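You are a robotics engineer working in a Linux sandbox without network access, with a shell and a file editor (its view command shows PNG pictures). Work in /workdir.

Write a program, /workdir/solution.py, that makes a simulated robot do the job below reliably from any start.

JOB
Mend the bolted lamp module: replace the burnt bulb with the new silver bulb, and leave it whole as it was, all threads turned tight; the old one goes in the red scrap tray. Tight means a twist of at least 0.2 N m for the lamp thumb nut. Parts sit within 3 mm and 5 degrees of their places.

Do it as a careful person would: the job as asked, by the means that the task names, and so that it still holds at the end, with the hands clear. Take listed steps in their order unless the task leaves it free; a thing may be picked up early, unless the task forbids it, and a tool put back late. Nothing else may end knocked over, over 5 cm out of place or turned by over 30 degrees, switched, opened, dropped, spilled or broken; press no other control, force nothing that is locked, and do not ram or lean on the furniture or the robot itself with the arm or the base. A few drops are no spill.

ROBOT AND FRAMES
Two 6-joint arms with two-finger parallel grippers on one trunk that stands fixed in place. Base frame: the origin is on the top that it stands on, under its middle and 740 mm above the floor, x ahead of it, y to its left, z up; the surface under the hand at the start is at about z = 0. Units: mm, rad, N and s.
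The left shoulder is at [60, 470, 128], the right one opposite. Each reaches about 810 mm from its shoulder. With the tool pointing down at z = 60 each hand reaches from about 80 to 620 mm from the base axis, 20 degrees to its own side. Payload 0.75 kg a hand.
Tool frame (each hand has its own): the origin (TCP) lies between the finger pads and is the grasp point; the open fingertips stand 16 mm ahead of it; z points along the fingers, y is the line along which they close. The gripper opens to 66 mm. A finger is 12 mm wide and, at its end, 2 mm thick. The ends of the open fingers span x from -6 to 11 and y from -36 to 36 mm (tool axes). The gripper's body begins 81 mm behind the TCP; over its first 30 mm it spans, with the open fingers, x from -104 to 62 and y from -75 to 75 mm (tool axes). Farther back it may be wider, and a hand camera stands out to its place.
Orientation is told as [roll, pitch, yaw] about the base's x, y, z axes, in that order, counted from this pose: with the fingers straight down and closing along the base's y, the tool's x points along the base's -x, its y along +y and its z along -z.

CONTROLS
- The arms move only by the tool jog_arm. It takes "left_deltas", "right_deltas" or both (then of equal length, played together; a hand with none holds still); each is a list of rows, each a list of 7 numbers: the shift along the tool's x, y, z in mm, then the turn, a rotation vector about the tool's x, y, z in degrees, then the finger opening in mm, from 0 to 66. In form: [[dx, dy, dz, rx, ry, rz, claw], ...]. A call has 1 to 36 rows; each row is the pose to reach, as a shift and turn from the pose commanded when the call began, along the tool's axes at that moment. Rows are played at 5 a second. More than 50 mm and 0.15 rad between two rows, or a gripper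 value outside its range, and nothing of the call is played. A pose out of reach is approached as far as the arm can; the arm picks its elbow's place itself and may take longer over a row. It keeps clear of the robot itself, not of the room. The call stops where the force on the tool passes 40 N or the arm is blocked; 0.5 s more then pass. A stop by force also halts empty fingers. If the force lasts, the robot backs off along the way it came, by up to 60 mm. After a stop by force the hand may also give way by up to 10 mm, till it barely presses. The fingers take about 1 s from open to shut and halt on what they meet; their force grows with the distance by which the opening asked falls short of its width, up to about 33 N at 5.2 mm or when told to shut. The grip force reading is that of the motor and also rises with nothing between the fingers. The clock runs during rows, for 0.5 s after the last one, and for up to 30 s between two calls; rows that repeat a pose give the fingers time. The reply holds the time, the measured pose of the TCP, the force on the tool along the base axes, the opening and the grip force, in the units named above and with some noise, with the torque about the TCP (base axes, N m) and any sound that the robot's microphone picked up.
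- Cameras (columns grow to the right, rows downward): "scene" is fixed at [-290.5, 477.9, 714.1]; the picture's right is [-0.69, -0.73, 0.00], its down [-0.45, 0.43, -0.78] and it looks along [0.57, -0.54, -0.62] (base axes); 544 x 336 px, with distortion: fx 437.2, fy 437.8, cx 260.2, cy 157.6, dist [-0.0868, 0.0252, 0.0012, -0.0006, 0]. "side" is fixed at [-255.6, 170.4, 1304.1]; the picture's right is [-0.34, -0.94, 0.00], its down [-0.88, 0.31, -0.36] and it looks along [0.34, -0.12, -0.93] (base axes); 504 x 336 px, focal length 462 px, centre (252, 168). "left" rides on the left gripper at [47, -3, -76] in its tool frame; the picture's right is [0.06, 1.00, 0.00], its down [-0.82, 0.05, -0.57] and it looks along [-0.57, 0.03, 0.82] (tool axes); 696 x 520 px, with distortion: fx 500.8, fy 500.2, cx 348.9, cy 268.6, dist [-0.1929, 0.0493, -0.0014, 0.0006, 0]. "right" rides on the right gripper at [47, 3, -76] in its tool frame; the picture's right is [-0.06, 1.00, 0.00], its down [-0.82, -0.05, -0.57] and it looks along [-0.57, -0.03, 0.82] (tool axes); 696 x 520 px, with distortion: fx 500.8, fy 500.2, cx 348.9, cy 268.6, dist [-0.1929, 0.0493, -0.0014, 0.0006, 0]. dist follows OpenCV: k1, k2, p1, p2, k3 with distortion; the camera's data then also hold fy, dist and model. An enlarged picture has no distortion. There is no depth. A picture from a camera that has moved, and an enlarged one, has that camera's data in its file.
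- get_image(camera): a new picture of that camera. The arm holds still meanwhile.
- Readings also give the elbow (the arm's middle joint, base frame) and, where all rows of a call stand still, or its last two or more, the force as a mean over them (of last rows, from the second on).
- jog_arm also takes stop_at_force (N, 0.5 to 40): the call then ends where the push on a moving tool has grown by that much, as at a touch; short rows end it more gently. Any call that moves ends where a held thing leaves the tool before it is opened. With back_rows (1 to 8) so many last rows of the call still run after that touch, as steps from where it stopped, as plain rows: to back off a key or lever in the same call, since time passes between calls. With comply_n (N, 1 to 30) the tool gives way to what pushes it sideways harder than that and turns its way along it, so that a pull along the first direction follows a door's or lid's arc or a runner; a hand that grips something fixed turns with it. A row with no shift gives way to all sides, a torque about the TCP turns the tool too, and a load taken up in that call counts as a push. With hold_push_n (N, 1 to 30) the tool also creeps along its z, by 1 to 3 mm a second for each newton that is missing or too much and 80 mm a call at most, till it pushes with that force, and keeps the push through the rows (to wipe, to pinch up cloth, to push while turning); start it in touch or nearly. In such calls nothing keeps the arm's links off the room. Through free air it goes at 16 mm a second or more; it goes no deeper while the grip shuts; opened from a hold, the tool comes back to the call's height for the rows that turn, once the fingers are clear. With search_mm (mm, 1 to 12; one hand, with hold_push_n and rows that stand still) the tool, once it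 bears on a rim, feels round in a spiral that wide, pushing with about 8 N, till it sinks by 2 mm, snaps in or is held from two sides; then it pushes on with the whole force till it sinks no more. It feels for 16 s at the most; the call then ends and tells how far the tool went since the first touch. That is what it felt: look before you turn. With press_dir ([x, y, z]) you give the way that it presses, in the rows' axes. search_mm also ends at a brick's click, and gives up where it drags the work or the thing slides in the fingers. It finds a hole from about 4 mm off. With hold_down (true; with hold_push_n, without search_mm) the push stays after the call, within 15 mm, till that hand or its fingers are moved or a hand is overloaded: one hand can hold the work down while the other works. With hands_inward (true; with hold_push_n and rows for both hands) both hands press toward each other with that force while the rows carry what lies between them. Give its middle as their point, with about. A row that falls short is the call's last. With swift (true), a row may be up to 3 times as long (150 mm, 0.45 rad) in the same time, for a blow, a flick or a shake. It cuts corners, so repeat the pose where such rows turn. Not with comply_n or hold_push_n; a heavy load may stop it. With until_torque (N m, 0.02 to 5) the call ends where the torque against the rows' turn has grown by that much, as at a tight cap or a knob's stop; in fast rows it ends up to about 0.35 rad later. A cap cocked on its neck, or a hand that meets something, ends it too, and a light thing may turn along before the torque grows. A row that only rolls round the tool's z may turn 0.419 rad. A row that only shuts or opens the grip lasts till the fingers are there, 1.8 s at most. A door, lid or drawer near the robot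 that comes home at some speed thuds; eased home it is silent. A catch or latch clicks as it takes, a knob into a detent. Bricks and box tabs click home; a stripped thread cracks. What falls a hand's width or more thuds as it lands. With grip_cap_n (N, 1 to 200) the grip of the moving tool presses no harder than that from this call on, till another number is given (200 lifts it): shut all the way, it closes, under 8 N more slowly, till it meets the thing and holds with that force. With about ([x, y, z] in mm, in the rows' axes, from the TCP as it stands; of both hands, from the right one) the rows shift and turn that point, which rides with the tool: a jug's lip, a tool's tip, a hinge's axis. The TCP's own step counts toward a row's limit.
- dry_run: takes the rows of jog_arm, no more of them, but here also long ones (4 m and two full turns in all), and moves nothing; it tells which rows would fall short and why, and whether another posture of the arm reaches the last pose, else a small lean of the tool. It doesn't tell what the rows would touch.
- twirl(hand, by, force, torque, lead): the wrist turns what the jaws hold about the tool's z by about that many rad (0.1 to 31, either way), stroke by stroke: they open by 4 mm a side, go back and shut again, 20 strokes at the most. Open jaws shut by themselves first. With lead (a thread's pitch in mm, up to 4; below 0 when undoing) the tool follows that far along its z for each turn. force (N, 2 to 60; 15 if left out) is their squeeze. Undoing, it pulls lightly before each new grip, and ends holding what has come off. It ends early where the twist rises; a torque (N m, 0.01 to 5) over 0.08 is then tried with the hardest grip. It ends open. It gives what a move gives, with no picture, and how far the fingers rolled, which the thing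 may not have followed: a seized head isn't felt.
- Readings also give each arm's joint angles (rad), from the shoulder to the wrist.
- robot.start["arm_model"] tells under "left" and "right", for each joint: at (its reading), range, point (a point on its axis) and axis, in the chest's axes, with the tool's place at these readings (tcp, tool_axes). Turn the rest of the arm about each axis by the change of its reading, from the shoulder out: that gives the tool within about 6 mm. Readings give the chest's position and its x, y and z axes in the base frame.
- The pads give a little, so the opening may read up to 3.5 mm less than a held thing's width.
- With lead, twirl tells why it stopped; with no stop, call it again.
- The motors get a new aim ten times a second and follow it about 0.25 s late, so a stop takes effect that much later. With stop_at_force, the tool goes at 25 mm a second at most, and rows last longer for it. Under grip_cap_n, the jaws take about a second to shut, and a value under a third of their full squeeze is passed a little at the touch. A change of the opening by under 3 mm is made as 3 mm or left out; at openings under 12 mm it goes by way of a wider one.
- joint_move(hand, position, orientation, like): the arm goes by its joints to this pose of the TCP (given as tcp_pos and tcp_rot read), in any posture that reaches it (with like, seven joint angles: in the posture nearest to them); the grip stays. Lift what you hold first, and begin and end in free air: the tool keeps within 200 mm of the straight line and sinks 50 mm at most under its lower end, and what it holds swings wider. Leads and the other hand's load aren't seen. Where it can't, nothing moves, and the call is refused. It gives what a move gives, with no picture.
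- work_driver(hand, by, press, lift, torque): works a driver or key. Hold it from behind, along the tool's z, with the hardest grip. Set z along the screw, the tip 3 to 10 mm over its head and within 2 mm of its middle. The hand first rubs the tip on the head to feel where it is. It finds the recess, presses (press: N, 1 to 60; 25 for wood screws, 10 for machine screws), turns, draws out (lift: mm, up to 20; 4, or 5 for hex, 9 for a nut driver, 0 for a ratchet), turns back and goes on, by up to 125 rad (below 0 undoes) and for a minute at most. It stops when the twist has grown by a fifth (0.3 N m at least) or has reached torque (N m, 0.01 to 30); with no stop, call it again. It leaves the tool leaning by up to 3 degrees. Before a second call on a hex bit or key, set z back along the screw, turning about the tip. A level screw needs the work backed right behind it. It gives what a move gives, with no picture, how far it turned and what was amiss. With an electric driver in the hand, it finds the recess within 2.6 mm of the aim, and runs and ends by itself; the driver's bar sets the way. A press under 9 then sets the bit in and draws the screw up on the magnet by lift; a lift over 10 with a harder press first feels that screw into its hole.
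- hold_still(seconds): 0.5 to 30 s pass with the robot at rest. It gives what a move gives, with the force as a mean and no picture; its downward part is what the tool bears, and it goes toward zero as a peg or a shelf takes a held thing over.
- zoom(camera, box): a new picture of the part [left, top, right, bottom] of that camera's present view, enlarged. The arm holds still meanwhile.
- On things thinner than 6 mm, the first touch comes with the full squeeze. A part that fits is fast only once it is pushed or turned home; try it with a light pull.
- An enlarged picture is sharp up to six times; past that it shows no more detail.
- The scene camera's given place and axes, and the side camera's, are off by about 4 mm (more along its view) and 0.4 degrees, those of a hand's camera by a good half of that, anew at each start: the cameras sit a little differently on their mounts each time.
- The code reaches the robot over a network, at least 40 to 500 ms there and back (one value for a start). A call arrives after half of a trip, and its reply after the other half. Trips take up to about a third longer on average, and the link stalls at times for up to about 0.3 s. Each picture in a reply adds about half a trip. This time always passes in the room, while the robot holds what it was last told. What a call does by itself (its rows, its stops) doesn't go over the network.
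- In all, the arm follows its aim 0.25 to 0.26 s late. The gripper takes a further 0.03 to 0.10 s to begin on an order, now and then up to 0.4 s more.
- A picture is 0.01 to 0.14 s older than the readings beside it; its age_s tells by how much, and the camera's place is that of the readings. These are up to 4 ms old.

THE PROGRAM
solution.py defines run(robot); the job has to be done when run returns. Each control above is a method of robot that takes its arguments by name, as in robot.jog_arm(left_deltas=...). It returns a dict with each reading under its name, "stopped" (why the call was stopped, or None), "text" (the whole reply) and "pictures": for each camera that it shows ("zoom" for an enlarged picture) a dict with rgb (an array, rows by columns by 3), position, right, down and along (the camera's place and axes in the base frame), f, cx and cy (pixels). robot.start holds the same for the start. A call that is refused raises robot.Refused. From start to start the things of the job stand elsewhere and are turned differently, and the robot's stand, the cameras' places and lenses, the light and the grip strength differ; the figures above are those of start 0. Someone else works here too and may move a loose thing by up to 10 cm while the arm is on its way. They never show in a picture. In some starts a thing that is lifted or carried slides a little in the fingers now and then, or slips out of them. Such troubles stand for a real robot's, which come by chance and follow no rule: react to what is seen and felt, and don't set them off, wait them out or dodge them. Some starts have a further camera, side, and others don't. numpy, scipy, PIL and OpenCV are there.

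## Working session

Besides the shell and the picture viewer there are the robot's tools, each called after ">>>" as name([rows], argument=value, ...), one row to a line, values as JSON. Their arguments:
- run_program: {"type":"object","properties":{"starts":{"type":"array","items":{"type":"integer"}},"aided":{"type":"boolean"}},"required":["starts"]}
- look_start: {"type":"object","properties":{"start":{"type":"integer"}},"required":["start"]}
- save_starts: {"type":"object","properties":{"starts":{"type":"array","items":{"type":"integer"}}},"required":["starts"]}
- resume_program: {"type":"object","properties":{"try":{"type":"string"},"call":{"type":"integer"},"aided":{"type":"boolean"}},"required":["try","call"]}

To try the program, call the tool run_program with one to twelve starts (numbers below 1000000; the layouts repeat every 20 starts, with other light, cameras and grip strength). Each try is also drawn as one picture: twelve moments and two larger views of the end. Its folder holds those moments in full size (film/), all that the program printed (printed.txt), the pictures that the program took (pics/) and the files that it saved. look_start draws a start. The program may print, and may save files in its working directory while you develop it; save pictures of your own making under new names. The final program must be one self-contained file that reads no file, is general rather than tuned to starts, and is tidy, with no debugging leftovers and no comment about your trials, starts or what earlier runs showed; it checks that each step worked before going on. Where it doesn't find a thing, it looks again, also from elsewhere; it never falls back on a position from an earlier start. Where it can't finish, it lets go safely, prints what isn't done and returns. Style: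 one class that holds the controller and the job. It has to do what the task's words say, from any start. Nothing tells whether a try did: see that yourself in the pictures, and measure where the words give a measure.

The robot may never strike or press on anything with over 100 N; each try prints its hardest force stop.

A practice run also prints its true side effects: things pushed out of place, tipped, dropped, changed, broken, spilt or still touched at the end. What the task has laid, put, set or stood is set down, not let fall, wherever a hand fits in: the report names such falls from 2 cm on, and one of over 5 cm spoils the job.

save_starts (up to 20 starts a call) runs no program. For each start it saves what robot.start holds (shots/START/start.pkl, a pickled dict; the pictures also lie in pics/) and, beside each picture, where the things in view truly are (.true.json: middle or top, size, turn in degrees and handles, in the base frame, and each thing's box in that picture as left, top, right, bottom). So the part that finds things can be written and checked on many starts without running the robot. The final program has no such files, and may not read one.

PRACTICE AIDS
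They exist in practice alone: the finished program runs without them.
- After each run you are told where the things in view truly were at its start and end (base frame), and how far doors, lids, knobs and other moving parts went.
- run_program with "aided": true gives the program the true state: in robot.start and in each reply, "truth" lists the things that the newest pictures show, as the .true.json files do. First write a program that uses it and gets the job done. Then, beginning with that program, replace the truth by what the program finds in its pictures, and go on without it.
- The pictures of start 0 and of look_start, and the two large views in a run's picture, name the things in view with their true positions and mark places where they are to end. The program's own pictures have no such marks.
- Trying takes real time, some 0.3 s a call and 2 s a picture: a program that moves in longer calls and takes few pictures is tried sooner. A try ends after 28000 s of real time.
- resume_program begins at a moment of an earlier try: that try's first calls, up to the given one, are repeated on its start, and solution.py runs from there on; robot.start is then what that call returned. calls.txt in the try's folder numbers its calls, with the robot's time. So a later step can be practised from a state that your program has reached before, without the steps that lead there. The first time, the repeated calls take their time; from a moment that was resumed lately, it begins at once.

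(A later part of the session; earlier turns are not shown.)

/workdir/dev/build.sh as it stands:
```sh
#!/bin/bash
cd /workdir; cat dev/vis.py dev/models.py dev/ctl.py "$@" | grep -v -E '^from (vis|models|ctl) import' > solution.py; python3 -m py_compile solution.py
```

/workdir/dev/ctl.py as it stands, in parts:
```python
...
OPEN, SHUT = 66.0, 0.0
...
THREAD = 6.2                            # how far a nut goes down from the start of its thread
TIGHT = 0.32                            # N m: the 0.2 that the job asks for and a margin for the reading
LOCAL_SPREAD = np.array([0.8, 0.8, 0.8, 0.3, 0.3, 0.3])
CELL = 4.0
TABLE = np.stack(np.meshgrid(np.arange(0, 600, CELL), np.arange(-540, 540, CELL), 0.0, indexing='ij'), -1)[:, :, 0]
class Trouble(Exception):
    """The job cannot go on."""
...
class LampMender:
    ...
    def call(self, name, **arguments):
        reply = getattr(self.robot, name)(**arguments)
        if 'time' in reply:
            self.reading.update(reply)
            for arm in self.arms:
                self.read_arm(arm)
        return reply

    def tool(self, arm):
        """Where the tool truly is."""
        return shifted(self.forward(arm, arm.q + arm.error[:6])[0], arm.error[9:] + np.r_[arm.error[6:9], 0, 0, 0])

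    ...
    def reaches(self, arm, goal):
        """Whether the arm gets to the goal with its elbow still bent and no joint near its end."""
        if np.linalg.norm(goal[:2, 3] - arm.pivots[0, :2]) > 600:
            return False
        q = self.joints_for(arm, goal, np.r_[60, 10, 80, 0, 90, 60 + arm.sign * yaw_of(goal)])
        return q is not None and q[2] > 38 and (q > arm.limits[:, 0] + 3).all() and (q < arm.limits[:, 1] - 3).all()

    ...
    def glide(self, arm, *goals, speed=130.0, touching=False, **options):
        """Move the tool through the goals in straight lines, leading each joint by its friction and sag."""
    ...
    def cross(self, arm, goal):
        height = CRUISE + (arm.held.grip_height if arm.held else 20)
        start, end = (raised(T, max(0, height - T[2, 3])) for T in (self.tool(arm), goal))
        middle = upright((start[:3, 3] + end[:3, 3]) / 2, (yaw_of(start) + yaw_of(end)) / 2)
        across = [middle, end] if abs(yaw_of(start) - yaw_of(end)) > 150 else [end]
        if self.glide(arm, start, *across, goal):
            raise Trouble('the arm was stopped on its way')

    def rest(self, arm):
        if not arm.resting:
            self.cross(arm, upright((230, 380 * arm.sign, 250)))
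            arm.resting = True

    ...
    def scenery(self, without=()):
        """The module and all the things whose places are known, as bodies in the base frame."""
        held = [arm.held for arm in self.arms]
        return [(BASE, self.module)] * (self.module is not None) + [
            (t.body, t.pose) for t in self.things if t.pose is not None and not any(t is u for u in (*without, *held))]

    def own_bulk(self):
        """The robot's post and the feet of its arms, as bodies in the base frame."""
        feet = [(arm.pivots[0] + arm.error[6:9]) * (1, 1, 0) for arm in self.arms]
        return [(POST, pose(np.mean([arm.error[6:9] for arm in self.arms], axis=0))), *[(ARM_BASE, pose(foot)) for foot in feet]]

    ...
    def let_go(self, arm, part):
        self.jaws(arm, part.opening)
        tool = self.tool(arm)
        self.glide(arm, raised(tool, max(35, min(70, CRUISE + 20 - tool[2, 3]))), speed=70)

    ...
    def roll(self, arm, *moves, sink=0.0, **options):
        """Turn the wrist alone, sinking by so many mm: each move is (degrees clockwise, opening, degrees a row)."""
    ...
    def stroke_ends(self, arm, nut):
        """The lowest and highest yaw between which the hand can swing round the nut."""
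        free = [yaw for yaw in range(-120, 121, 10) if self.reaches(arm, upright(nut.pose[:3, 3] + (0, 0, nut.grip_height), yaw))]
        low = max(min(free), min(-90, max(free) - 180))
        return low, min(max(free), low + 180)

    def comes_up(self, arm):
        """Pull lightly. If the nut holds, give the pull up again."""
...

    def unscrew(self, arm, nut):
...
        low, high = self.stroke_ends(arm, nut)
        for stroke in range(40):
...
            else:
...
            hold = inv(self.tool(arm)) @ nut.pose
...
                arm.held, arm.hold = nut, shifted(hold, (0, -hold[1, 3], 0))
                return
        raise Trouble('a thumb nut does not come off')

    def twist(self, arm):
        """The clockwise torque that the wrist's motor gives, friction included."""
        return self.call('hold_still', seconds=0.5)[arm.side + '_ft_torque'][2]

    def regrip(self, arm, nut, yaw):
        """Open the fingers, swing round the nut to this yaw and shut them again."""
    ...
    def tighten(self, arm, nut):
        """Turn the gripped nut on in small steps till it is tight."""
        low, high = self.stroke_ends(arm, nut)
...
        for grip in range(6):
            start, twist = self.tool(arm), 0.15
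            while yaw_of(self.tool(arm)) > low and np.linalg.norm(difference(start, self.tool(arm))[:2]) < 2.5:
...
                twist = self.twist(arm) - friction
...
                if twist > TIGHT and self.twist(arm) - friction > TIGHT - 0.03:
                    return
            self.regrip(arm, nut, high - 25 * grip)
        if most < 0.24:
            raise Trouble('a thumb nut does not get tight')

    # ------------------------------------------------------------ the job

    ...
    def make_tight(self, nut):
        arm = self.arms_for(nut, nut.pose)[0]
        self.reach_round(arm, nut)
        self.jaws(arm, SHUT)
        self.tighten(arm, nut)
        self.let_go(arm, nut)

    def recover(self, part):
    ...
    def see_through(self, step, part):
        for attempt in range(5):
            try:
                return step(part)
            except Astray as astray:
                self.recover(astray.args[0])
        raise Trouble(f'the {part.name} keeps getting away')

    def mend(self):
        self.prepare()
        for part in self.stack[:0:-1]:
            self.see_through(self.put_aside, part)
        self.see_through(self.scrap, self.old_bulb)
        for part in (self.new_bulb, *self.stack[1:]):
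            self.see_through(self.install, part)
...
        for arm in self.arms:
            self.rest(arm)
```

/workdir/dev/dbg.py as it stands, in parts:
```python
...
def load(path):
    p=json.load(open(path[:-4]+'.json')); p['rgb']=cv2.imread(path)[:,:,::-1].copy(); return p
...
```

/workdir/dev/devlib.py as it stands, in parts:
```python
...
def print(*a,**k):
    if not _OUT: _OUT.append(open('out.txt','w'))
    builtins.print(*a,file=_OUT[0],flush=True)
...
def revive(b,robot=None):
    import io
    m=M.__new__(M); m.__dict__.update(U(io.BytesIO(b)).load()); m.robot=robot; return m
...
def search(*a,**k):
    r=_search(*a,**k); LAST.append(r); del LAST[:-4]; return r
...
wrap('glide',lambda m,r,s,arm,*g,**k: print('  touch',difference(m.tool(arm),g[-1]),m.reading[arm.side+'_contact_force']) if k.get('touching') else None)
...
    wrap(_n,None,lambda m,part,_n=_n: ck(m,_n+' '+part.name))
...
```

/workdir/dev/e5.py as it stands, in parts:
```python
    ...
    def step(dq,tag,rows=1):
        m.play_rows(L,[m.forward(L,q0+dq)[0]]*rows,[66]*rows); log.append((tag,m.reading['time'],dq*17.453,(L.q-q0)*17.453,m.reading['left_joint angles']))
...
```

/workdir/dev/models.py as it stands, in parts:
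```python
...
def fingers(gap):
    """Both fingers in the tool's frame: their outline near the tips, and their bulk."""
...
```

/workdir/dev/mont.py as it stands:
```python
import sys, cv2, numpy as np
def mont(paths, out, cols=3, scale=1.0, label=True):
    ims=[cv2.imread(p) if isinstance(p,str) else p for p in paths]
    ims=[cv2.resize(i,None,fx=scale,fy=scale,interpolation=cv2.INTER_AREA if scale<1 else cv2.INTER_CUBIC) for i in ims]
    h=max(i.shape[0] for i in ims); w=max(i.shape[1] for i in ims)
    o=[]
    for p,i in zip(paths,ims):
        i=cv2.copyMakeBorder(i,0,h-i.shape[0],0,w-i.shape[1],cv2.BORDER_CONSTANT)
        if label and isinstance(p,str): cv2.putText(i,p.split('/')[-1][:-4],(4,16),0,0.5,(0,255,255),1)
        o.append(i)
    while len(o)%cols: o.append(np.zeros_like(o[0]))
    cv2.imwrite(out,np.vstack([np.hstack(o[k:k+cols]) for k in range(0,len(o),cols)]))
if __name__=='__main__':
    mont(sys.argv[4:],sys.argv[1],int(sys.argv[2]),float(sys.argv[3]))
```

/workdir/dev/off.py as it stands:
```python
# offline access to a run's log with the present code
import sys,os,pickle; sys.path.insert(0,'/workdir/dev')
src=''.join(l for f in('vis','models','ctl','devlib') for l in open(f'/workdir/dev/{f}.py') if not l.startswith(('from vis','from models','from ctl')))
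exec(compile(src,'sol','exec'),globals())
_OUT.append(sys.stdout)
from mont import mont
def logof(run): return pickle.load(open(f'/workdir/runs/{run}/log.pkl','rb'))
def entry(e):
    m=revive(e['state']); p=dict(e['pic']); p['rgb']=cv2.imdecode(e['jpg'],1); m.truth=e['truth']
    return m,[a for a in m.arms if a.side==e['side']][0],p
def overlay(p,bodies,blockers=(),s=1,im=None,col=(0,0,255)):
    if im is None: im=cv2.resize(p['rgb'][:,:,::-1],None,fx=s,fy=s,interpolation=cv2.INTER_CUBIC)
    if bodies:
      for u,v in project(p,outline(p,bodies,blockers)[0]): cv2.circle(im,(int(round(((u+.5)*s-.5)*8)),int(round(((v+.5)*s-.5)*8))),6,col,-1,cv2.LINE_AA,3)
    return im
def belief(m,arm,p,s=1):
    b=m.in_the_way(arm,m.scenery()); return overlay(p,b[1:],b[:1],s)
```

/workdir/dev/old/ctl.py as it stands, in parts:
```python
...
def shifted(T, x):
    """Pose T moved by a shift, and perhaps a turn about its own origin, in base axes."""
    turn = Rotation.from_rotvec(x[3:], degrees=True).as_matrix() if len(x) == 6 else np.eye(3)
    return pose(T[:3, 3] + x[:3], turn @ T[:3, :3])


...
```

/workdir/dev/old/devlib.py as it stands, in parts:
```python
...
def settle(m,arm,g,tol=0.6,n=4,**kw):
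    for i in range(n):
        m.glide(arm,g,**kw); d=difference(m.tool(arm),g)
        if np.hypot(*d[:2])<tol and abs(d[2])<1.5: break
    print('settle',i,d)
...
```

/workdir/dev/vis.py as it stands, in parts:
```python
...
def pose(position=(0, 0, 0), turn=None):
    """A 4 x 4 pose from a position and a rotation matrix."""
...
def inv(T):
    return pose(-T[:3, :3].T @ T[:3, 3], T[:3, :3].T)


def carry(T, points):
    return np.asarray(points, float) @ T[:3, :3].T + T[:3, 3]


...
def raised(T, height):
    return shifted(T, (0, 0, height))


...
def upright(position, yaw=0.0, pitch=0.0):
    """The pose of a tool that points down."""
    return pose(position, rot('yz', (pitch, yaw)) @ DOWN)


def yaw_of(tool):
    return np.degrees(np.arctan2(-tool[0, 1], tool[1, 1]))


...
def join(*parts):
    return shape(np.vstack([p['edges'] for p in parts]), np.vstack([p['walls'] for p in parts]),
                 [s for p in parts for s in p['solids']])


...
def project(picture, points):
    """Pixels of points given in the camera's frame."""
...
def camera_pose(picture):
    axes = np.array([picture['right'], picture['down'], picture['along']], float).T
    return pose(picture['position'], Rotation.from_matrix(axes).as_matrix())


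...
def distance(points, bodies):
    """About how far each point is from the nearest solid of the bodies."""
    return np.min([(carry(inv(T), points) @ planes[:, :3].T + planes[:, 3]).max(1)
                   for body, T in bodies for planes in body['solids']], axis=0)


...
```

```bash
cd /workdir; cat runs/019*/out.txt | grep -E 'twist|breakaway|^mine|stopped|checkp|Trouble' | awk '/twist/{printf "%s@%s(%s) ",$2,$4,$(NF-1);next}{print "\n"$0}' | grep . | cut -c1-900
```

```text
0.03@-89.6(23.2) 0.01@-89.7(23.2) 0.12@-89.6(23.2) 0.05@-89.4(23.2) 0.13@-89.7(23.2) 0.07@-89.6(23.2) 0.06@-89.5(23.2) 0.08@-89.4(23.2) 0.1@-89.5(23.2) 0.07@-89.8(23.2) 0.09@-89.5(23.2) 0.01@-89.7(23.2) 
   !! call 389 stopped: stopped in row 9 (left hand): the torque grew by the amount asked; the commanded pose is now the measured one
== checkpoint install thumb nut call 392 t 811.1
== checkpoint insert call 401 t 826.7
0.09@-89.3(23.2) 0.09@-89.6(23.2) 0.01@-89.8(23.2) 0.08@-89.5(23.2) 0.03@-89.9(23.2) 0.04@-89.7(23.2) 0.09@-89.3(23.2) 0.06@-89.9(23.2) 0.11@-89.5(23.2) 0.08@-89.6(23.2) 0.08@-89.5(23.2) 0.11@-89.6(23.2) 
   !! call 471 stopped: stopped in row 5 (left hand): the torque grew by the amount asked; the commanded pose is now the measured one
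== checkpoint both down call 474 t 1004.6
breakaway: tighten 1 mine [255.6  16.4  79.1] yaw -176 lean 0.2 true [250.0, 8.0, 79.0] 69.0 0
0.15@-16.7(24.8) 0.22@-23.6(24.8) 0.27@-30.6(24.8) 0.25@-33.6(24.8) 0.22@-36.7(24.8) 0.01@-44.4(24.0) 0.08@-51.5(23.2) 0.29@-57.3(23.2) 0.37@-60.2(23.2) 0.37@-62.9(23.2) 0.36@-66.0(23.2) 0.33@-69.1(23.2) 0.37@-72.2(23.2) 0.44@-75.0(23.2) 0.36@-75.3(23.2) 
mine turned 62
mine [255.2  16.3  79.4] yaw -176 lean 0.3 true [250.0, 8.0, 79.0] 38.0 0
breakaway: tighten 0 mine [249.6 100.2  79.3] yaw -176 lean 0.2 true [250.0, 92.0, 79.0] -147.0 0
0.2@-16.7(24.6) 0.1@-24.4(23.4) 0.27@-30.8(23.2) 0.36@-33.4(23.2) 0.39@-36.2(23.2) 0.38@-36.5(23.2) 
mine turned 23
mine [249.9 100.5  79. ] yaw -176 lean 0.5 true [250.0, 92.0, 79.0] -148.0 0
breakaway: tighten 1 mine [255.2  16.3  79.4] yaw -176 lean 0.3 true [250.0, 8.0, 79.0] 38.0 0
0.05@-17.8(23.6) 0.21@-23.9(23.2) 0.37@-30.1(23.2) 0.41@-33.1(23.2) 0.35@-33.4(23.2) 
mine turned 20
mine [255.3  16.6  79.3] yaw -176 lean 0.5 true [250.0, 8.0, 79.0] 35.0 0
breakaway: tighten 0 mine [249.9 100.5  79. ] yaw -176 lean 0.5 true [250.0, 92.0, 79.0] -148.0 0
-0.01@-17.9(24.4) 0.03@-24.3(23.6) 0.2@-30.9(23.2) 0.36@-37.3(23.2) 0.39@-40.4(23.4) 0.28@-40.6(23.4) 0.47@-43.1(23.6) 0.38@-43.5(23.6) 
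mine turned 30
mine [249.9 100.5  79.1] yaw -176 lean 0.7 true [250.0, 92.0, 79.0] -151.0 0
breakaway mine [255.1  16.4  79.5] yaw -176 lean 0.5 true [250.0, 8.0, 79.0] 35.0 0
-0.18@-14.6(24.6) 
mine 79.0] 35.0 0
-0.29@-13.2(24.6) 
mine 79.0] 36.0 0
-0.31@-11.8(24.6) 
mine 79.0] 38.0 0
-0.33@-10.5(24.6) 
mine 79.0] 39.0 0
-0.25@-8.6(24.6) 
mine 79.0] 41.0 0
-0.31@-7.1(24.6) 
mine 79.0] 42.0 0
-0.27@-5.5(24.6) 
mine 79.0] 44.0 0
-0.24@-3.8(24.6) 
mine 79.0] 45.0 0
-0.25@-2.7(24.6) 
mine 79.0] 46.0 0
mine [255.1  16.4  79.5] yaw -176 lean 0.5 true [250.0, 8.0, 79.0] 46.0 0
breakaway mine [250.  100.5  78.9] yaw -176 lean 0.8 true [250.0, 92.0, 79.0] -151.0 0
-0.21@-14.4(24.8) 
mine .0] -151.0 0
-0.32@-13.4(24.8) 
mine .0] -150.0 0
-0.21@-11.4(24.8) 
mine .0] -149.0 0
-0.33@-10.5(24.8) 
mine .0] -149.0 0
-0.28@-8.9(24.8) 
mine .0] -148.0 0
-0.21@-6.9(24.8) 
mine .0] -147.0 0
-0.23@-5.6(24.8) 
mine .0] -147.0 0
-0.14@-3.7(24.8) 
mine .0] -146.0 0
-0.17@-2.3(24.8) 
mine .0] -146.0 0
mine [250.  100.5  78.9] yaw -176 lean 0.8 true [250.0, 92.0, 79.0] -146.0 0
```

```bash
cd /workdir/dev; python3 - <<'E'
s=open('ctl.py').read()
a=s.index("    def unscrew(self, arm"); b=s.index("    def twist(self, arm)")
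s=s[:a]+'''    def unscrew(self, arm, nut):
        """Undo the nut, stroke by stroke, till it comes away in the fingers."""
        low, high = self.stroke_ends(arm, nut)
        for stroke in range(40):
            self.regrip(arm, nut, low + 13 * (stroke % 3) * (nut.pose[2, 3] < 68))
            before = yaw_of(self.tool(arm))
            if nut.pose[2, 3] < 68:
                self.roll(arm, (before - high, SHUT, 8), until_torque=0.4)
            else:
                self.roll(arm, (before - high, SHUT, 23))
            nut.pose = raised(nut.pose, min((yaw_of(self.tool(arm)) - before) / 360, nut.seat[2, 3] + THREAD - nut.pose[2, 3]))
            hold = inv(self.tool(arm)) @ nut.pose
            if nut.pose[2, 3] > nut.seat[2, 3] + THREAD - 1.5 and self.comes_up(arm):
                arm.held, arm.hold = nut, shifted(hold, (0, -hold[1, 3], 0))
                return
        raise Trouble('a thumb nut does not come off')

'''+s[b:]
s=s.replace("TIGHT = 0.29 ","TIGHT = 0.32 ")
s=s.replace('''            self.see_through(self.install, part)
        for arm''','''            self.see_through(self.install, part)
        for nut in (self.nuts[1], *self.nuts):
            self.see_through(self.make_tight, nut)
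        for arm''')
s=s.replace('''        turned = self.tighten(arm, nut)
        self.let_go(arm, nut)
        return turned
''','''        self.tighten(arm, nut)
        self.let_go(arm, nut)
''')
s=s.replace(" Returns how far the hand turned.","").replace("friction, turned, most = np.median(self.idle_twists), 0, 0.0","friction, most = np.median(self.idle_twists), 0.0")
s=s.replace('''                step = 3 if twist >= 0.15 else 7
                self.roll(arm, (step, SHUT, 4))
''','''                self.roll(arm, (3 if twist >= 0.15 else 7, SHUT, 4))
''').replace("turned, most = turned + step, max(most, twist)","most = max(most, twist)").replace("                    return turned\n","                    return\n").replace("get tight')\n        return 0\n","get tight')\n")
open('ctl.py','w').write(s)
s=open('devlib.py').read()
s=s.replace("for _n in ('put_aside','scrap','install'):","for _n in ('put_aside','scrap','install','make_tight'):")
open('devlib.py','w').write(s)
E
cat > e16.py <<'E'
@guarded
def run(robot):
    m=LampMender(robot)
    m.mend()
    print('DONE',m.reading['time'],m.ncalls)
E
cat > sm.py <<'E'
# anomalies in the dev logs of runs
import sys,re,glob,numpy as np
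for pat in sys.argv[1:]:
  for d in sorted(glob.glob(f'/workdir/runs/{pat}*')):
    L=open(d+'/out.txt').read().split('\n'); print('#####',d.split('/')[-1]); step=''; tw=[]; out=[]
    def vec(l,k=0):
        v=re.findall(r'\[([-\d. e+]+)\]',l); v=[x for x in v if ' ' in x.strip()]
        return np.array(v[k].split(),float) if len(v)>k else np.zeros(6)
    ins=0
    for l in L:
        show=False
        if l.startswith('=='):
            if tw and 'make_tight' in step: out.append('   tw '+' '.join(tw[-7:]))
            tw=[]
            if 'insert' not in l: step=l[14:]
            show='RECOVER' in l
        elif l.startswith('  twist'): tw.append(l.split()[1])
        elif ' hold ' in l:
            v=vec(l); sc=float(l.split()[2].split('/')[0]); show=np.abs(v[:3]).max()>2 or np.abs(v[3:]).max()>2 or sc<0.45
        elif ' locate ' in l:
            v=vec(l); sc=float(re.search(r'(True|False) ([\d.]+)',l).group(2)); show='False' in l or np.abs(v[:3]).max()>3 or sc<0.48
        elif ' module ' in l and not l.endswith('no'):
            v=vec(l); show=np.abs(v[:3]).max()>3 and bool(step)
        elif l.startswith('  touch'):
            v=vec(l); show=v[2]<-3
        elif l.startswith('  settle'):
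            v=vec(l); show=np.hypot(*v[:2])>1
        elif '!!' in l: show='torque grew' not in l or 'put_aside' in step
        elif l.startswith(('DONE','Trace','<run','  File','Trouble','Astray','NOT')) or 'Error' in l:
            if tw: out.append('   tw '+' '.join(tw[-7:])); tw=[]
            show=True
        if show: out.append(f'{step.split(" t ")[0][:32]:32s}|'+re.sub(r' +',' ',l)[:170])
    print('\n'.join(out[:40]))
E
./build.sh dev/devlib.py dev/e16.py
```

```text
(no output)
```

>>> run_program(starts=[1,2,3,7,12,13], aided=true)

```text
start 1: the program ran to its end; ended at 534 s after 231 calls; force stops 0; side effects: none; picture: runs/020_start1/film.png
truly, at the start (base frame, mm): new silver bulb middle [183.0, 210.0, 28.0], turned -51.0 degrees; bulb clamp middle [250.0, 50.0, 39.0], turned -90.0 degrees; heat shield middle [250.0, 50.0, 72.0], turned -90.0 degrees; lamp thumb nut middle [250.0, 92.0, 79.0], turned -90.0 degrees; lamp thumb nut middle [250.0, 8.0, 79.0], turned -90.0 degrees; burnt bulb middle [250.0, 50.0, 52.0], turned -90.0 degrees; red scrap tray top [270.0, -240.0, 4.0], turned -90.0 degrees; lamp module leaflet middle [464.0, 72.0, 133.0], turned -81.0 degrees; red scrap tray middle [270.0, -240.0, 18.0], turned -90.0 degrees
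truly, at the end (base frame, mm): new silver bulb middle [183.0, 210.0, 28.0], turned -51.0 degrees; bulb clamp middle [123.0, 294.0, 9.0], turned -88.0 degrees; heat shield middle [269.0, 262.0, 8.0], turned -89.0 degrees; spacer sleeve middle [116.0, 89.0, 16.0], turned -43.0 degrees; spacer sleeve middle [153.0, 115.0, 16.0], turned -103.0 degrees; lamp thumb nut middle [154.0, 56.0, 11.0], turned -34.0 degrees; lamp thumb nut middle [145.0, -7.0, 11.0], turned -6.0 degrees; burnt bulb middle [250.0, 50.0, 52.0], turned -90.0 degrees; red scrap tray top [270.0, -240.0, 4.0], turned -90.0 degrees; red scrap tray middle [270.0, -240.0, 18.0], turned -90.0 degrees; lamp module leaflet middle [464.0, 72.0, 133.0], turned -81.0 degrees
EXC Trouble there is no free place for the burnt bulb

start 2: the program ran to its end; ended at 407 s after 180 calls; force stops 0; side effects: none; picture: runs/020_start2/film.png
truly, at the start (base frame, mm): new silver bulb middle [197.0, 258.0, 28.0], turned -145.0 degrees; bulb clamp middle [150.0, 100.0, 39.0], turned -90.0 degrees; heat shield middle [150.0, 100.0, 72.0], turned -90.0 degrees; lamp thumb nut middle [150.0, 142.0, 79.0], turned -90.0 degrees; lamp thumb nut middle [150.0, 58.0, 79.0], turned -90.0 degrees; burnt bulb middle [150.0, 100.0, 52.0], turned -90.0 degrees; red scrap tray top [170.0, -190.0, 4.0], turned -90.0 degrees; lamp module leaflet middle [387.0, 164.0, 133.0], turned -96.0 degrees; red scrap tray middle [170.0, -190.0, 18.0], turned -90.0 degrees
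truly, at the end (base frame, mm): new silver bulb middle [197.0, 258.0, 28.0], turned -145.0 degrees; bulb clamp middle [150.0, 100.0, 39.0], turned -90.0 degrees; heat shield middle [150.0, 100.0, 73.0], turned -90.0 degrees; spacer sleeve middle [150.0, 58.0, 49.0], turned -90.0 degrees; lamp thumb nut middle [127.0, 230.0, 11.0], turned -37.0 degrees; lamp thumb nut middle [136.0, -36.0, 11.0], turned -34.0 degrees; burnt bulb middle [150.0, 100.0, 52.0], turned -90.0 degrees; red scrap tray top [170.0, -190.0, 4.0], turned -90.0 degrees; red scrap tray middle [170.0, -190.0, 18.0], turned -90.0 degrees; lamp module leaflet middle [387.0, 164.0, 133.0], turned -96.0 degrees
EXC Trouble there is no free place for the heat shield

start 3: the program ran to its end; ended at 1220 s after 608 calls; force stops 0; side effects: none; picture: runs/020_start3/film.png
truly, at the start (base frame, mm): new silver bulb middle [128.0, 69.0, 28.0], turned -150.0 degrees; bulb clamp middle [250.0, -50.0, 39.0], turned -90.0 degrees; heat shield middle [250.0, -50.0, 72.0], turned -90.0 degrees; spacer sleeve middle [250.0, -92.0, 49.0], turned -90.0 degrees; lamp thumb nut middle [250.0, -8.0, 79.0], turned -90.0 degrees; lamp thumb nut middle [250.0, -92.0, 79.0], turned -90.0 degrees; burnt bulb middle [250.0, -50.0, 52.0], turned -90.0 degrees; red scrap tray top [270.0, -340.0, 4.0], turned -90.0 degrees; lamp module leaflet middle [508.0, -76.0, 133.0], turned -106.0 degrees; red scrap tray middle [270.0, -340.0, 18.0], turned -90.0 degrees
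truly, at the end (base frame, mm): new silver bulb middle [250.0, -50.0, 52.0], turned 180.0 degrees; bulb clamp middle [250.0, -51.0, 39.0], turned -91.0 degrees; heat shield middle [250.0, -51.0, 73.0], turned -91.0 degrees; spacer sleeve middle [249.0, -92.0, 49.0], turned -90.0 degrees; lamp thumb nut middle [250.0, -8.0, 79.0], turned 31.0 degrees; lamp thumb nut middle [250.0, -92.0, 79.0], turned 15.0 degrees; burnt bulb middle [271.0, -339.0, 32.0], turned -90.0 degrees; red scrap tray top [270.0, -340.0, 4.0], turned -90.0 degrees; red scrap tray middle [270.0, -340.0, 18.0], turned -90.0 degrees

start 7: the program ran to its end; ended at 538 s after 261 calls; force stops 0; side effects: none; picture: runs/020_start7/film.png
truly, at the start (base frame, mm): new silver bulb middle [369.0, 60.0, 28.0], turned -122.0 degrees; bulb clamp middle [250.0, 0.0, 39.0], turned -90.0 degrees; heat shield middle [250.0, 0.0, 72.0], turned -90.0 degrees; lamp thumb nut middle [250.0, 42.0, 79.0], turned -90.0 degrees; lamp thumb nut middle [250.0, -42.0, 79.0], turned -90.0 degrees; burnt bulb middle [250.0, 0.0, 52.0], turned -90.0 degrees; red scrap tray top [270.0, -290.0, 4.0], turned -90.0 degrees; red scrap tray middle [270.0, -290.0, 18.0], turned -90.0 degrees; lamp module leaflet middle [529.0, -66.0, 133.0], turned -87.0 degrees
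truly, at the end (base frame, mm): new silver bulb middle [369.0, 60.0, 28.0], turned -122.0 degrees; bulb clamp middle [180.0, -31.0, 20.0], turned -36.0 degrees; heat shield middle [354.0, -137.0, 8.0], turned -92.0 degrees; spacer sleeve middle [158.0, 51.0, 16.0], turned -107.0 degrees; spacer sleeve middle [245.0, -121.0, 16.0], turned -77.0 degrees; lamp thumb nut middle [144.0, 2.0, 11.0], turned 174.0 degrees; lamp thumb nut middle [138.0, -58.0, 11.0], turned -44.0 degrees; burnt bulb middle [250.0, 0.0, 52.0], turned -90.0 degrees; red scrap tray top [270.0, -290.0, 4.0], turned -90.0 degrees; red scrap tray middle [270.0, -290.0, 18.0], turned -90.0 degrees; lamp module leaflet middle [529.0, -66.0, 133.0], turned -87.0 degrees
EXC Trouble the bulb clamp keeps getting away

start 12: the program ran to its end; ended at 350 s after 172 calls; force stops 0; side effects: none; picture: runs/020_start12/film.png
truly, at the start (base frame, mm): new silver bulb middle [195.0, 403.0, 28.0], turned -165.0 degrees; bulb clamp middle [200.0, 150.0, 39.0], turned -90.0 degrees; heat shield middle [200.0, 150.0, 72.0], turned -90.0 degrees; lamp thumb nut middle [200.0, 192.0, 79.0], turned -90.0 degrees; lamp thumb nut middle [200.0, 108.0, 79.0], turned -90.0 degrees; burnt bulb middle [200.0, 150.0, 52.0], turned -90.0 degrees; red scrap tray top [220.0, -140.0, 4.0], turned -90.0 degrees; lamp module leaflet middle [399.0, 182.0, 133.0], turned -102.0 degrees; red scrap tray middle [220.0, -140.0, 18.0], turned -90.0 degrees
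truly, at the end (base frame, mm): new silver bulb middle [195.0, 403.0, 28.0], turned -165.0 degrees; bulb clamp middle [200.0, 150.0, 39.0], turned -90.0 degrees; heat shield middle [200.0, 150.0, 73.0], turned -90.0 degrees; spacer sleeve middle [200.0, 108.0, 49.0], turned -90.0 degrees; lamp thumb nut middle [98.0, 157.0, 11.0], turned -176.0 degrees; lamp thumb nut middle [97.0, 96.0, 11.0], turned -16.0 degrees; burnt bulb middle [200.0, 150.0, 52.0], turned -90.0 degrees; red scrap tray top [220.0, -140.0, 4.0], turned -90.0 degrees; red scrap tray middle [220.0, -140.0, 18.0], turned -90.0 degrees; lamp module leaflet middle [399.0, 182.0, 133.0], turned -102.0 degrees
EXC Trouble there is no free place for the heat shield

start 13: the program ran to its end; ended at 1188 s after 628 calls; force stops 0; side effects: none; picture: runs/020_start13/film.png
truly, at the start (base frame, mm): new silver bulb middle [191.0, 192.0, 28.0], turned -39.0 degrees; bulb clamp middle [100.0, 50.0, 39.0], turned -90.0 degrees; heat shield middle [100.0, 50.0, 72.0], turned -90.0 degrees; spacer sleeve middle [100.0, 92.0, 49.0], turned -90.0 degrees; lamp thumb nut middle [100.0, 92.0, 79.0], turned -90.0 degrees; lamp thumb nut middle [100.0, 8.0, 79.0], turned -90.0 degrees; burnt bulb middle [100.0, 50.0, 52.0], turned -90.0 degrees; red scrap tray top [120.0, -240.0, 4.0], turned -90.0 degrees; lamp module leaflet middle [381.0, -83.0, 133.0], turned -80.0 degrees; red scrap tray middle [120.0, -240.0, 18.0], turned -90.0 degrees
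truly, at the end (base frame, mm): new silver bulb middle [100.0, 50.0, 52.0], turned 0.0 degrees; bulb clamp middle [100.0, 51.0, 39.0], turned -90.0 degrees; heat shield middle [100.0, 50.0, 73.0], turned -90.0 degrees; spacer sleeve middle [101.0, 92.0, 49.0], turned -90.0 degrees; lamp thumb nut middle [100.0, 92.0, 79.0], turned 170.0 degrees; lamp thumb nut middle [100.0, 8.0, 79.0], turned -150.0 degrees; burnt bulb middle [120.0, -242.0, 32.0], turned -90.0 degrees; red scrap tray top [120.0, -240.0, 4.0], turned -90.0 degrees; red scrap tray middle [120.0, -240.0, 18.0], turned -90.0 degrees; lamp module leaflet middle [381.0, -83.0, 133.0], turned -80.0 degrees
```

```bash
cd /workdir; ls runs | tail -7; python3 dev/sm.py 02
```

```text
019_start0
020_start1
020_start12
020_start13
020_start2
020_start3
020_start7
##### 020_start1
scrap burnt bulb call 231       |Traceback (most recent call last):
scrap burnt bulb call 231       | File "solution.py", line 1194, in run
scrap burnt bulb call 231       | File "solution.py", line 1202, in run
scrap burnt bulb call 231       | File "solution.py", line 1113, in mend
scrap burnt bulb call 231       | File "solution.py", line 1104, in see_through
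scrap burnt bulb call 231       | File "solution.py", line 1133, in g
scrap burnt bulb call 231       | File "solution.py", line 1062, in scrap
scrap burnt bulb call 231       | File "solution.py", line 1054, in fetch
scrap burnt bulb call 231       | File "solution.py", line 831, in free_place
scrap burnt bulb call 231       |<run_path>.Trouble: there is no free place for the burnt bulb
##### 020_start12
put_aside heat shield call 172  |Traceback (most recent call last):
put_aside heat shield call 172  | File "solution.py", line 1194, in run
put_aside heat shield call 172  | File "solution.py", line 1202, in run
put_aside heat shield call 172  | File "solution.py", line 1112, in mend
put_aside heat shield call 172  | File "solution.py", line 1104, in see_through
put_aside heat shield call 172  | File "solution.py", line 1133, in g
put_aside heat shield call 172  | File "solution.py", line 1046, in put_aside
put_aside heat shield call 172  | File "solution.py", line 831, in free_place
put_aside heat shield call 172  |<run_path>.Trouble: there is no free place for the heat shield
##### 020_start13
install heat shield call 328    | settle 6 [ 0.34 2.08 -0.97 0.53 -0.08 0.21]
install thumb nut call 433      | touch [ 0.95 1.81 -4.38 0.59 0.08 0.09] [0.0, -1.1, 5.6]
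   tw 0.32 0.41 0.32 0.39 0.3 0.54 0.4
   tw 0.1 0.03 0.33 0.4 0.32 0.47 0.38
   tw 0.11 0.27 0.29 0.39 0.29 0.45 0.39
make_tight thumb nut call 606   |DONE 1187.9 628
##### 020_start2
put_aside heat shield call 180  |Traceback (most recent call last):
put_aside heat shield call 180  | File "solution.py", line 1194, in run
put_aside heat shield call 180  | File "solution.py", line 1202, in run
put_aside heat shield call 180  | File "solution.py", line 1112, in mend
put_aside heat shield call 180  | File "solution.py", line 1104, in see_through
put_aside heat shield call 180  | File "solution.py", line 1133, in g
put_aside heat shield call 180  | File "solution.py", line 1046, in put_aside
put_aside heat shield call 180  | File "solution.py", line 831, in free_place
put_aside heat shield call 180  |<run_path>.Trouble: there is no free place for the heat shield
##### 020_start3
put_aside bulb clamp call 216   | [39] locate bulb clamp True 0.47/306 [-0.04 -0.17 -0.38 -0.82 -0.63 -0.02] mine [266.9 -43.2 37.5] yaw -2 lean 0.8 true [250.0, -50.0, 39.0] -90.0 0
install bulb clamp call 267     | settle 6 [-0.84 -1.28 -1.83 -0.24 0.19 -0.05]
install bulb clamp call 267     | [60] hold 0.40/378 wide 0.40/383 [-0.02 -0.03 -0.23 -0.29 0.19 0.11] mine [266.7 -43.3 39.4] yaw -2 lean 0.3 true [250.0, -51.0, 41.0] -90.0 1
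   tw 0.32 0.42 0.34 0.3 0.28 0.53 0.42
   tw 0.29 0.42 0.37 0.43 0.37 0.47 0.4
   tw 0.13 0.31 0.41 0.33 0.46 0.4
make_tight thumb nut call 588   |DONE 1220.0 608
##### 020_start7
put_aside thumb nut call 26     | [14] hold 0.63/104 wide 0.66/105 [-0.3 -0.1 0.86 0.15 2.11 0. ] mine [250.7 55.7 107.7] yaw 2 lean 1.9 true [251.0, 41.0, 108.0] -79.0 2
put_aside bulb clamp call 219   | !! call 231 stopped: stopped in row 8 (right hand): the held thing left the tool; the commanded pose is now the measured one
RECOVER bulb clamp call 231     |== checkpoint RECOVER bulb clamp call 231 t 453.8
put_aside bulb clamp call 233   | [41] locate bulb clamp True 0.41/259 [ 7.12 -7.85 -2.64 -0.45 -0.35 0.29] mine [187.1 -31.9 5.9] yaw 54 lean 0.6 true [178.0, -35.0, 20.0] -38.0 151
put_aside bulb clamp call 233   | [42] locate bulb clamp False 0.24/237 [0. 0. 0. 0. 0. 0.] mine [187.1 -31.9 5.9] yaw 54 lean 0.6 true [180.0, -31.0, 20.0] -36.0 151
RECOVER bulb clamp call 237     |== checkpoint RECOVER bulb clamp call 237 t 470.4
put_aside bulb clamp call 241   | [45] locate bulb clamp True 0.43/256 [ 7.01 -6.75 -2.95 -0.54 -0.33 -0.15] mine [189.6 -26.9 5.5] yaw 56 lean 0.6 true [180.0, -31.0, 20.0] -36.0 151
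put_aside bulb clamp call 241   | [46] locate bulb clamp False 0.23/239 [0. 0. 0. 0. 0. 0.] mine [189.6 -26.9 5.5] yaw 56 lean 0.6 true [180.0, -31.0, 20.0] -36.0 151
RECOVER bulb clamp call 245     |== checkpoint RECOVER bulb clamp call 245 t 494.1
put_aside bulb clamp call 247   | [48] locate bulb clamp True 0.44/231 [ 2.89 -2.71 -2.13 -0.56 -0.36 -0.14] mine [185.3 -24.2 6.4] yaw 56 lean 0.7 true [180.0, -31.0, 20.0] -36.0 151
put_aside bulb clamp call 247   | [49] locate bulb clamp False 0.18/252 [0. 0. 0. 0. 0. 0.] mine [185.3 -24.2 6.4] yaw 56 lean 0.7 true [180.0, -31.0, 20.0] -36.0 151
RECOVER bulb clamp call 251     |== checkpoint RECOVER bulb clamp call 251 t 510.1
put_aside bulb clamp call 255   | [52] locate bulb clamp True 0.46/242 [ 2.13 -4.34 2.49 -0.42 0.31 0.27] mine [184.6 -24.6 11. ] yaw 56 lean 0.5 true [180.0, -31.0, 20.0] -36.0 151
put_aside bulb clamp call 255   | [53] locate bulb clamp False 0.20/345 [0. 0. 0. 0. 0. 0.] mine [184.6 -24.6 11. ] yaw 56 lean 0.5 true [180.0, -31.0, 20.0] -36.0 151
RECOVER bulb clamp call 259     |== checkpoint RECOVER bulb clamp call 259 t 533.4
RECOVER bulb clamp call 259     |Traceback (most recent call last):
RECOVER bulb clamp call 259     | File "solution.py", line 1194, in run
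RECOVER bulb clamp call 259     | File "solution.py", line 1202, in run
RECOVER bulb clamp call 259     | File "solution.py", line 1112, in mend
RECOVER bulb clamp call 259     | File "solution.py", line 1107, in see_through
RECOVER bulb clamp call 259     |<run_path>.Trouble: the bulb clamp keeps getting away
```

```bash
cd /workdir; grep -n -A12 'put_aside bulb clamp call 219' runs/020_start7/out.txt | cut -c1-200; sed -n '226,234p' runs/020_start7/calls.txt | cut -c1-300; cd dev; cat > t3.py <<'E'
from off import *
L=logof(sys.argv[1]); ims=[]
for i in map(int,sys.argv[2:]):
    m,a,p=entry(L[i]); ims.append(p['rgb'][:,:,::-1].copy())
mont(ims,'/workdir/view/m.png',min(3,len(ims)),1 if len(ims)<3 else .8)
E
python3 t3.py 020_start7 39 40 41
```

```text
106:== checkpoint put_aside bulb clamp call 219 t 431.3
107- pick right bulb clamp [251.16  14.14  30.  ]
108-  [37] module 0.77/498 [-0.29 -0.05  0.19  0.03  0.18 -0.01]
109-  [37] locate bulb clamp True 0.70/331 [-0.1   0.28 -0.66  0.22  0.31  0.07] mine [251.1  14.4  37.8] yaw 2 lean 0.4 true [250.0, 0.0, 39.0] -90.0 0
110-  [38] module 0.69/218 [-0.4   0.18  0.11  0.07  0.03  0.08]
111-  [38] locate bulb clamp True 0.61/309 [ 0.02 -0.08 -0.32 -0.1  -1.49 -0.06] mine [250.9  14.3  37.5] yaw 2 lean 1.2 true [250.0, 0.0, 39.0] -90.0 0
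112-  touch [-0.06 -0.05  1.41  0.11  0.08 -0.27] [0.9, 2.5, -1.5]
113-  [39] hold 0.61/387 wide 0.61/387 [-0.64  0.29  0.   -0.14 -0.35  0.09] mine [250.4  14.9 104.1] yaw 2 lean 1.2 true [249.0, 0.0, 105.0] -90.0 0
114-  [39] module 0.00/0 no
115- set_down [ 156. -144.    0.]
116-   !! call 231 stopped: stopped in row 8 (right hand): the held thing left the tool; the commanded pose is now the measured one
117-== checkpoint RECOVER bulb clamp call 231 t 453.8
118-  [40] module 0.68/419 [ 0.35 -0.48 -0.08 -0.03 -0.21 -0.03]
226 444.6 s jog_arm
227 446.2 s jog_arm
228 447.6 s jog_arm
229 450.6 s jog_arm
230 450.6 s get_image
231 453.8 s jog_arm
232 458.2 s jog_arm
233 458.3 s get_image
234 466.7 s jog_arm
```

View /workdir/view/m.png

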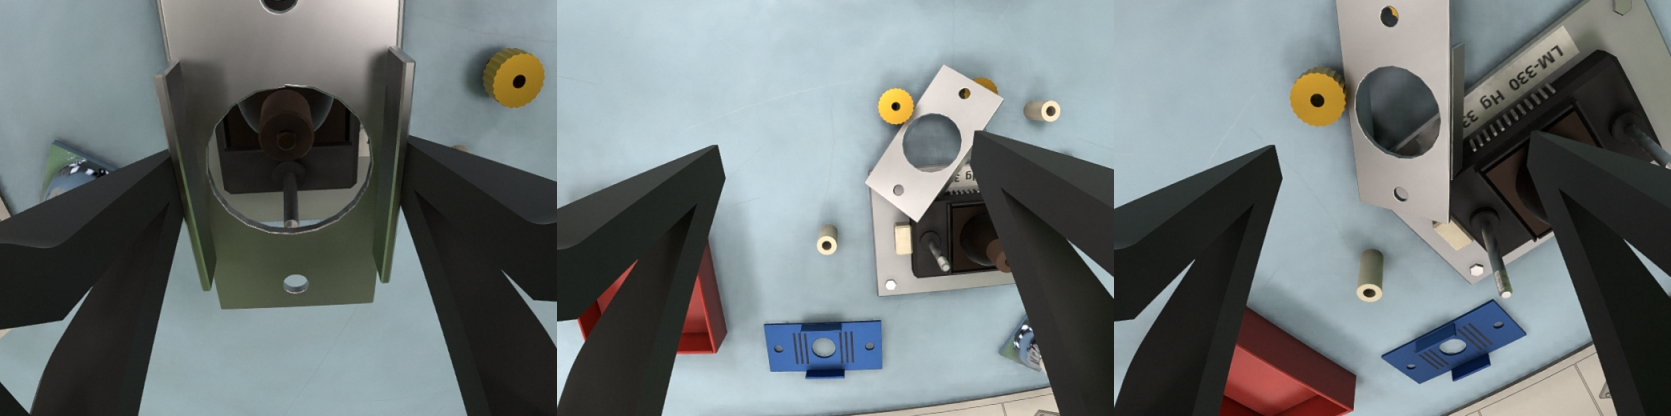

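```bash
cd /workdir/dev; cat > t4.py <<'E'
from off import *
import glob
def plan(m,marks=()):
    cells=TABLE.reshape(-1,3)+(0,0,2); sh=m.bare.shape
    im=np.zeros((*sh,3),np.uint8); im[m.seen]=(0,0,120); im[m.bare]=(150,150,150)
    im[(distance(cells,m.own_bulk())<0).reshape(sh)]=(90,60,0)
    if m.obstacles: im[(distance(cells,m.obstacles)<0).reshape(sh)]=(0,140,255)
    im[(distance(cells+(0,0,10),m.scenery())<0).reshape(sh)|(distance(cells,m.scenery())<0).reshape(sh)]=(255,255,255)
    im=cv2.resize(im,None,fx=3,fy=3,interpolation=cv2.INTER_NEAREST)
    px=lambda p:(int((p[1]-TABLE[0,0,1])/CELL*3),int((p[0]-TABLE[0,0,0])/CELL*3))
    for a in m.arms: cv2.circle(im,px(a.pivots[0]),int(560/CELL*3),(0,255,0),1)
    for p in marks: cv2.circle(im,px(p),4,(255,0,255),-1)
    return im[::-1,::-1].copy()
if __name__=='__main__':
    ims=[]
    for r in sys.argv[1:]:
        ck_=max(glob.glob(f'/workdir/runs/{r}/ck_*.pkl'),key=lambda f:int(f.split('_')[-1][:-4]))
        ims.append(plan(revive(open(ck_,'rb').read())))
    mont(ims,'/workdir/view/m.png',2,1)
E
python3 t4.py 020_start1 020_start2 020_start12 020_start13
```

```text
(no output)
```

View /workdir/view/m.png

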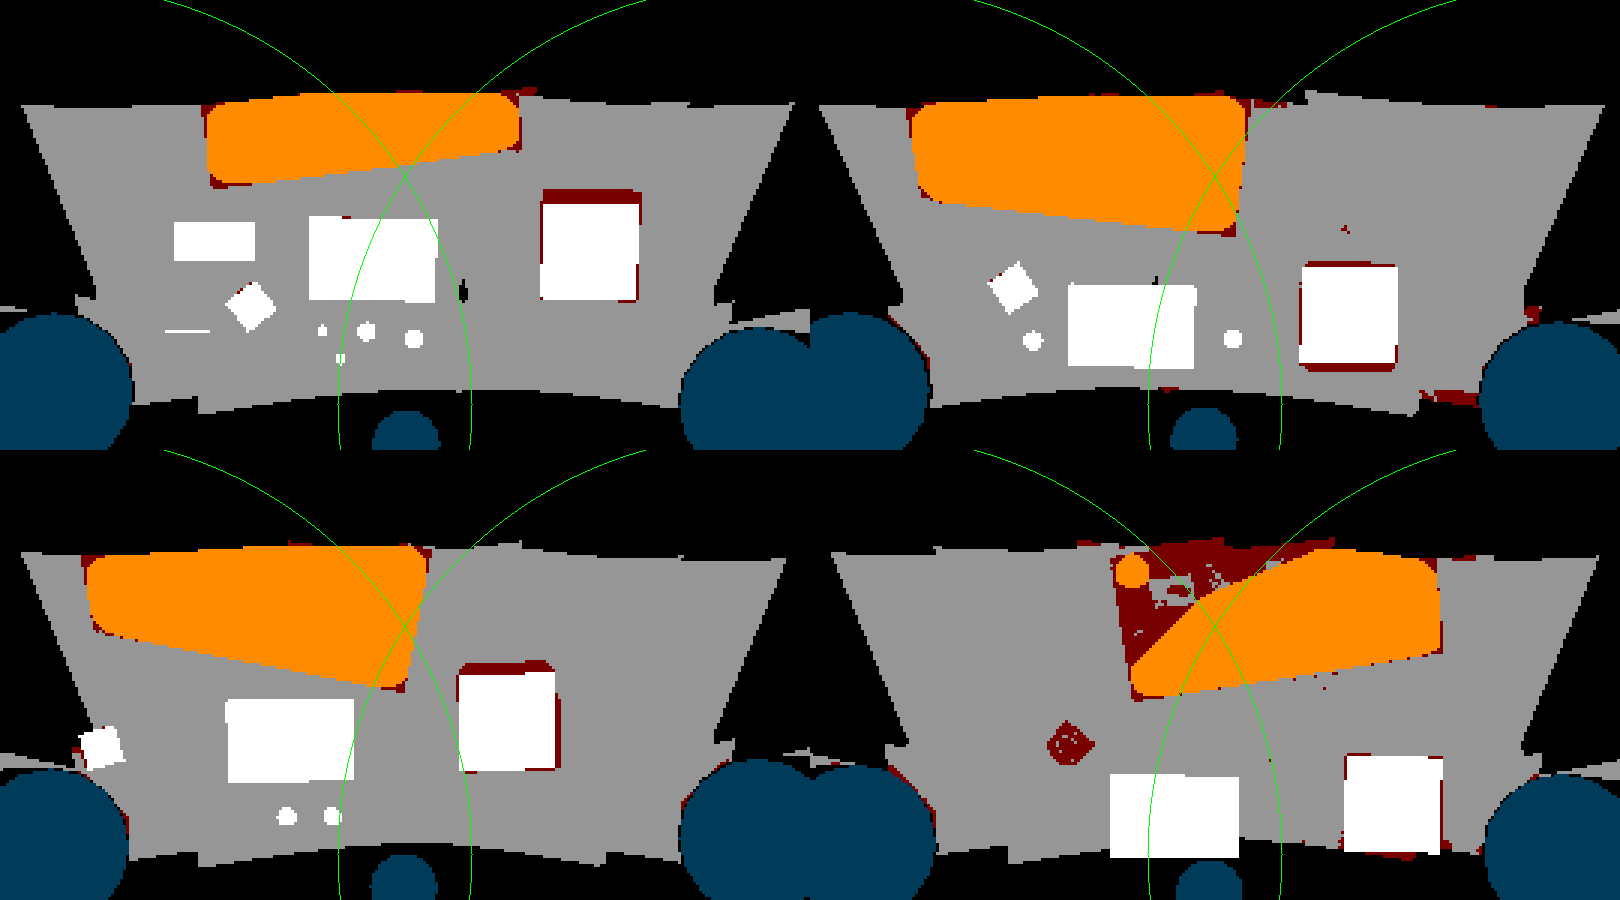

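```bash
cd /workdir/dev; cat > e17.py <<'E'
@guarded
def run(robot):
    m=LampMender(robot); arm=m.arms[0]; m.rest(m.arms[1])
    sc=robot.start['pictures']['scene']; C=camera_pose(sc); out=[]
    P=np.array([250,150,260.]); v=P+(0,0,90)-C[:3,3]; v/=np.linalg.norm(v)
    z=np.array([0,0,-1.]); z-=v*(z@v); z/=np.linalg.norm(z)
    for x,y in ((np.cross(-v,z),-v),(np.cross(v,z),v),(-v,np.cross(z,-v))):
        T=pose(P,np.c_[x,y,z]); print(yaw_of(T),m.reaches(arm,T))
        m.glide(arm,upright(P,0)); m.glide(arm,T); m.settle(arm,T)
        c=project(sc,carry(inv(C),carry(T,(0,0,-100))))
        p=m.call('zoom',camera='scene',box=[int(max(0,c[0]-115)),int(max(0,c[1]-100)),int(c[0]+115),int(max(0,c[1]-100)+200)])['pictures']['zoom']
        out.append((p,m.tool(arm)))
    pickle.dump(out,open('hand.pkl','wb'))
E
./build.sh dev/devlib.py dev/e17.py
```

```text
(no output)
```

>>> run_program(starts=[0], aided=true)

```text
start 0: the program ran to its end; ended at 40 s after 18 calls; force stops 0; side effects: none; picture: runs/021_start0/film.png
truly, at the start (base frame, mm): new silver bulb middle [193.0, 210.0, 28.0], turned -50.0 degrees; bulb clamp middle [250.0, 50.0, 39.0], turned -90.0 degrees; heat shield middle [250.0, 50.0, 72.0], turned -90.0 degrees; spacer sleeve middle [250.0, 92.0, 49.0], turned -90.0 degrees; spacer sleeve middle [250.0, 8.0, 49.0], turned -90.0 degrees; lamp thumb nut middle [250.0, 92.0, 79.0], turned -90.0 degrees; lamp thumb nut middle [250.0, 8.0, 79.0], turned -90.0 degrees; burnt bulb middle [250.0, 50.0, 52.0], turned -90.0 degrees; red scrap tray top [270.0, -240.0, 4.0], turned -90.0 degrees; lamp module leaflet middle [522.0, 135.0, 133.0], turned -89.0 degrees; red scrap tray middle [270.0, -240.0, 18.0], turned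 -90.0 degrees
truly, at the end (base frame, mm): new silver bulb middle [193.0, 210.0, 28.0], turned -50.0 degrees; bulb clamp middle [250.0, 50.0, 39.0], turned -90.0 degrees; heat shield middle [250.0, 50.0, 72.0], turned -90.0 degrees; spacer sleeve middle [250.0, 92.0, 49.0], turned -90.0 degrees; spacer sleeve middle [250.0, 8.0, 49.0], turned -90.0 degrees; lamp thumb nut middle [250.0, 92.0, 79.0], turned -90.0 degrees; lamp thumb nut middle [250.0, 8.0, 79.0], turned -90.0 degrees; burnt bulb middle [250.0, 50.0, 52.0], turned -90.0 degrees; red scrap tray top [270.0, -240.0, 4.0], turned -90.0 degrees; red scrap tray middle [270.0, -240.0, 18.0], turned -90.0 degrees; lamp module leaflet middle [522.0, 135.0, 133.0], turned -89.0 degrees
```

```bash
cd /workdir/dev; cat ../runs/021*/out.txt; cat > t5.py <<'E'
from off import *
ims=[]
for k,(p,T) in enumerate(pickle.load(open('/workdir/runs/021_start0/hand.pkl','rb'))):
    V=inv(camera_pose(p))@T; s=2.4
    g=np.stack(np.meshgrid(np.arange(-150,150,1/s),np.arange(-250,50,1/s)),-1)
    pts=np.stack([g[...,0],0*g[...,0],g[...,1]],-1) if k<2 else np.stack([0*g[...,0],g[...,0],g[...,1]],-1)
    im=cv2.remap(p['rgb'][:,:,::-1],np.float32(project(p,carry(V,pts))),None,cv2.INTER_LINEAR)
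    im=np.uint8(255*(im/255.)**.6)
    for a in range(-150,150,50):
        cv2.line(im,(int((a+150)*s),0),(int((a+150)*s),720),(0,255,255) if a else (0,0,255),1); cv2.line(im,(0,int((a+150)*s)),(720,int((a+150)*s)),(0,255,255) if a!=100 else (0,0,255),1)
    ims.append(im)
mont(ims,'/workdir/view/m.png',3,.85)
E
python3 t5.py
```

```text
58.75646596420006 False
-121.24353403579994 False
-31.243534035799936 False
```

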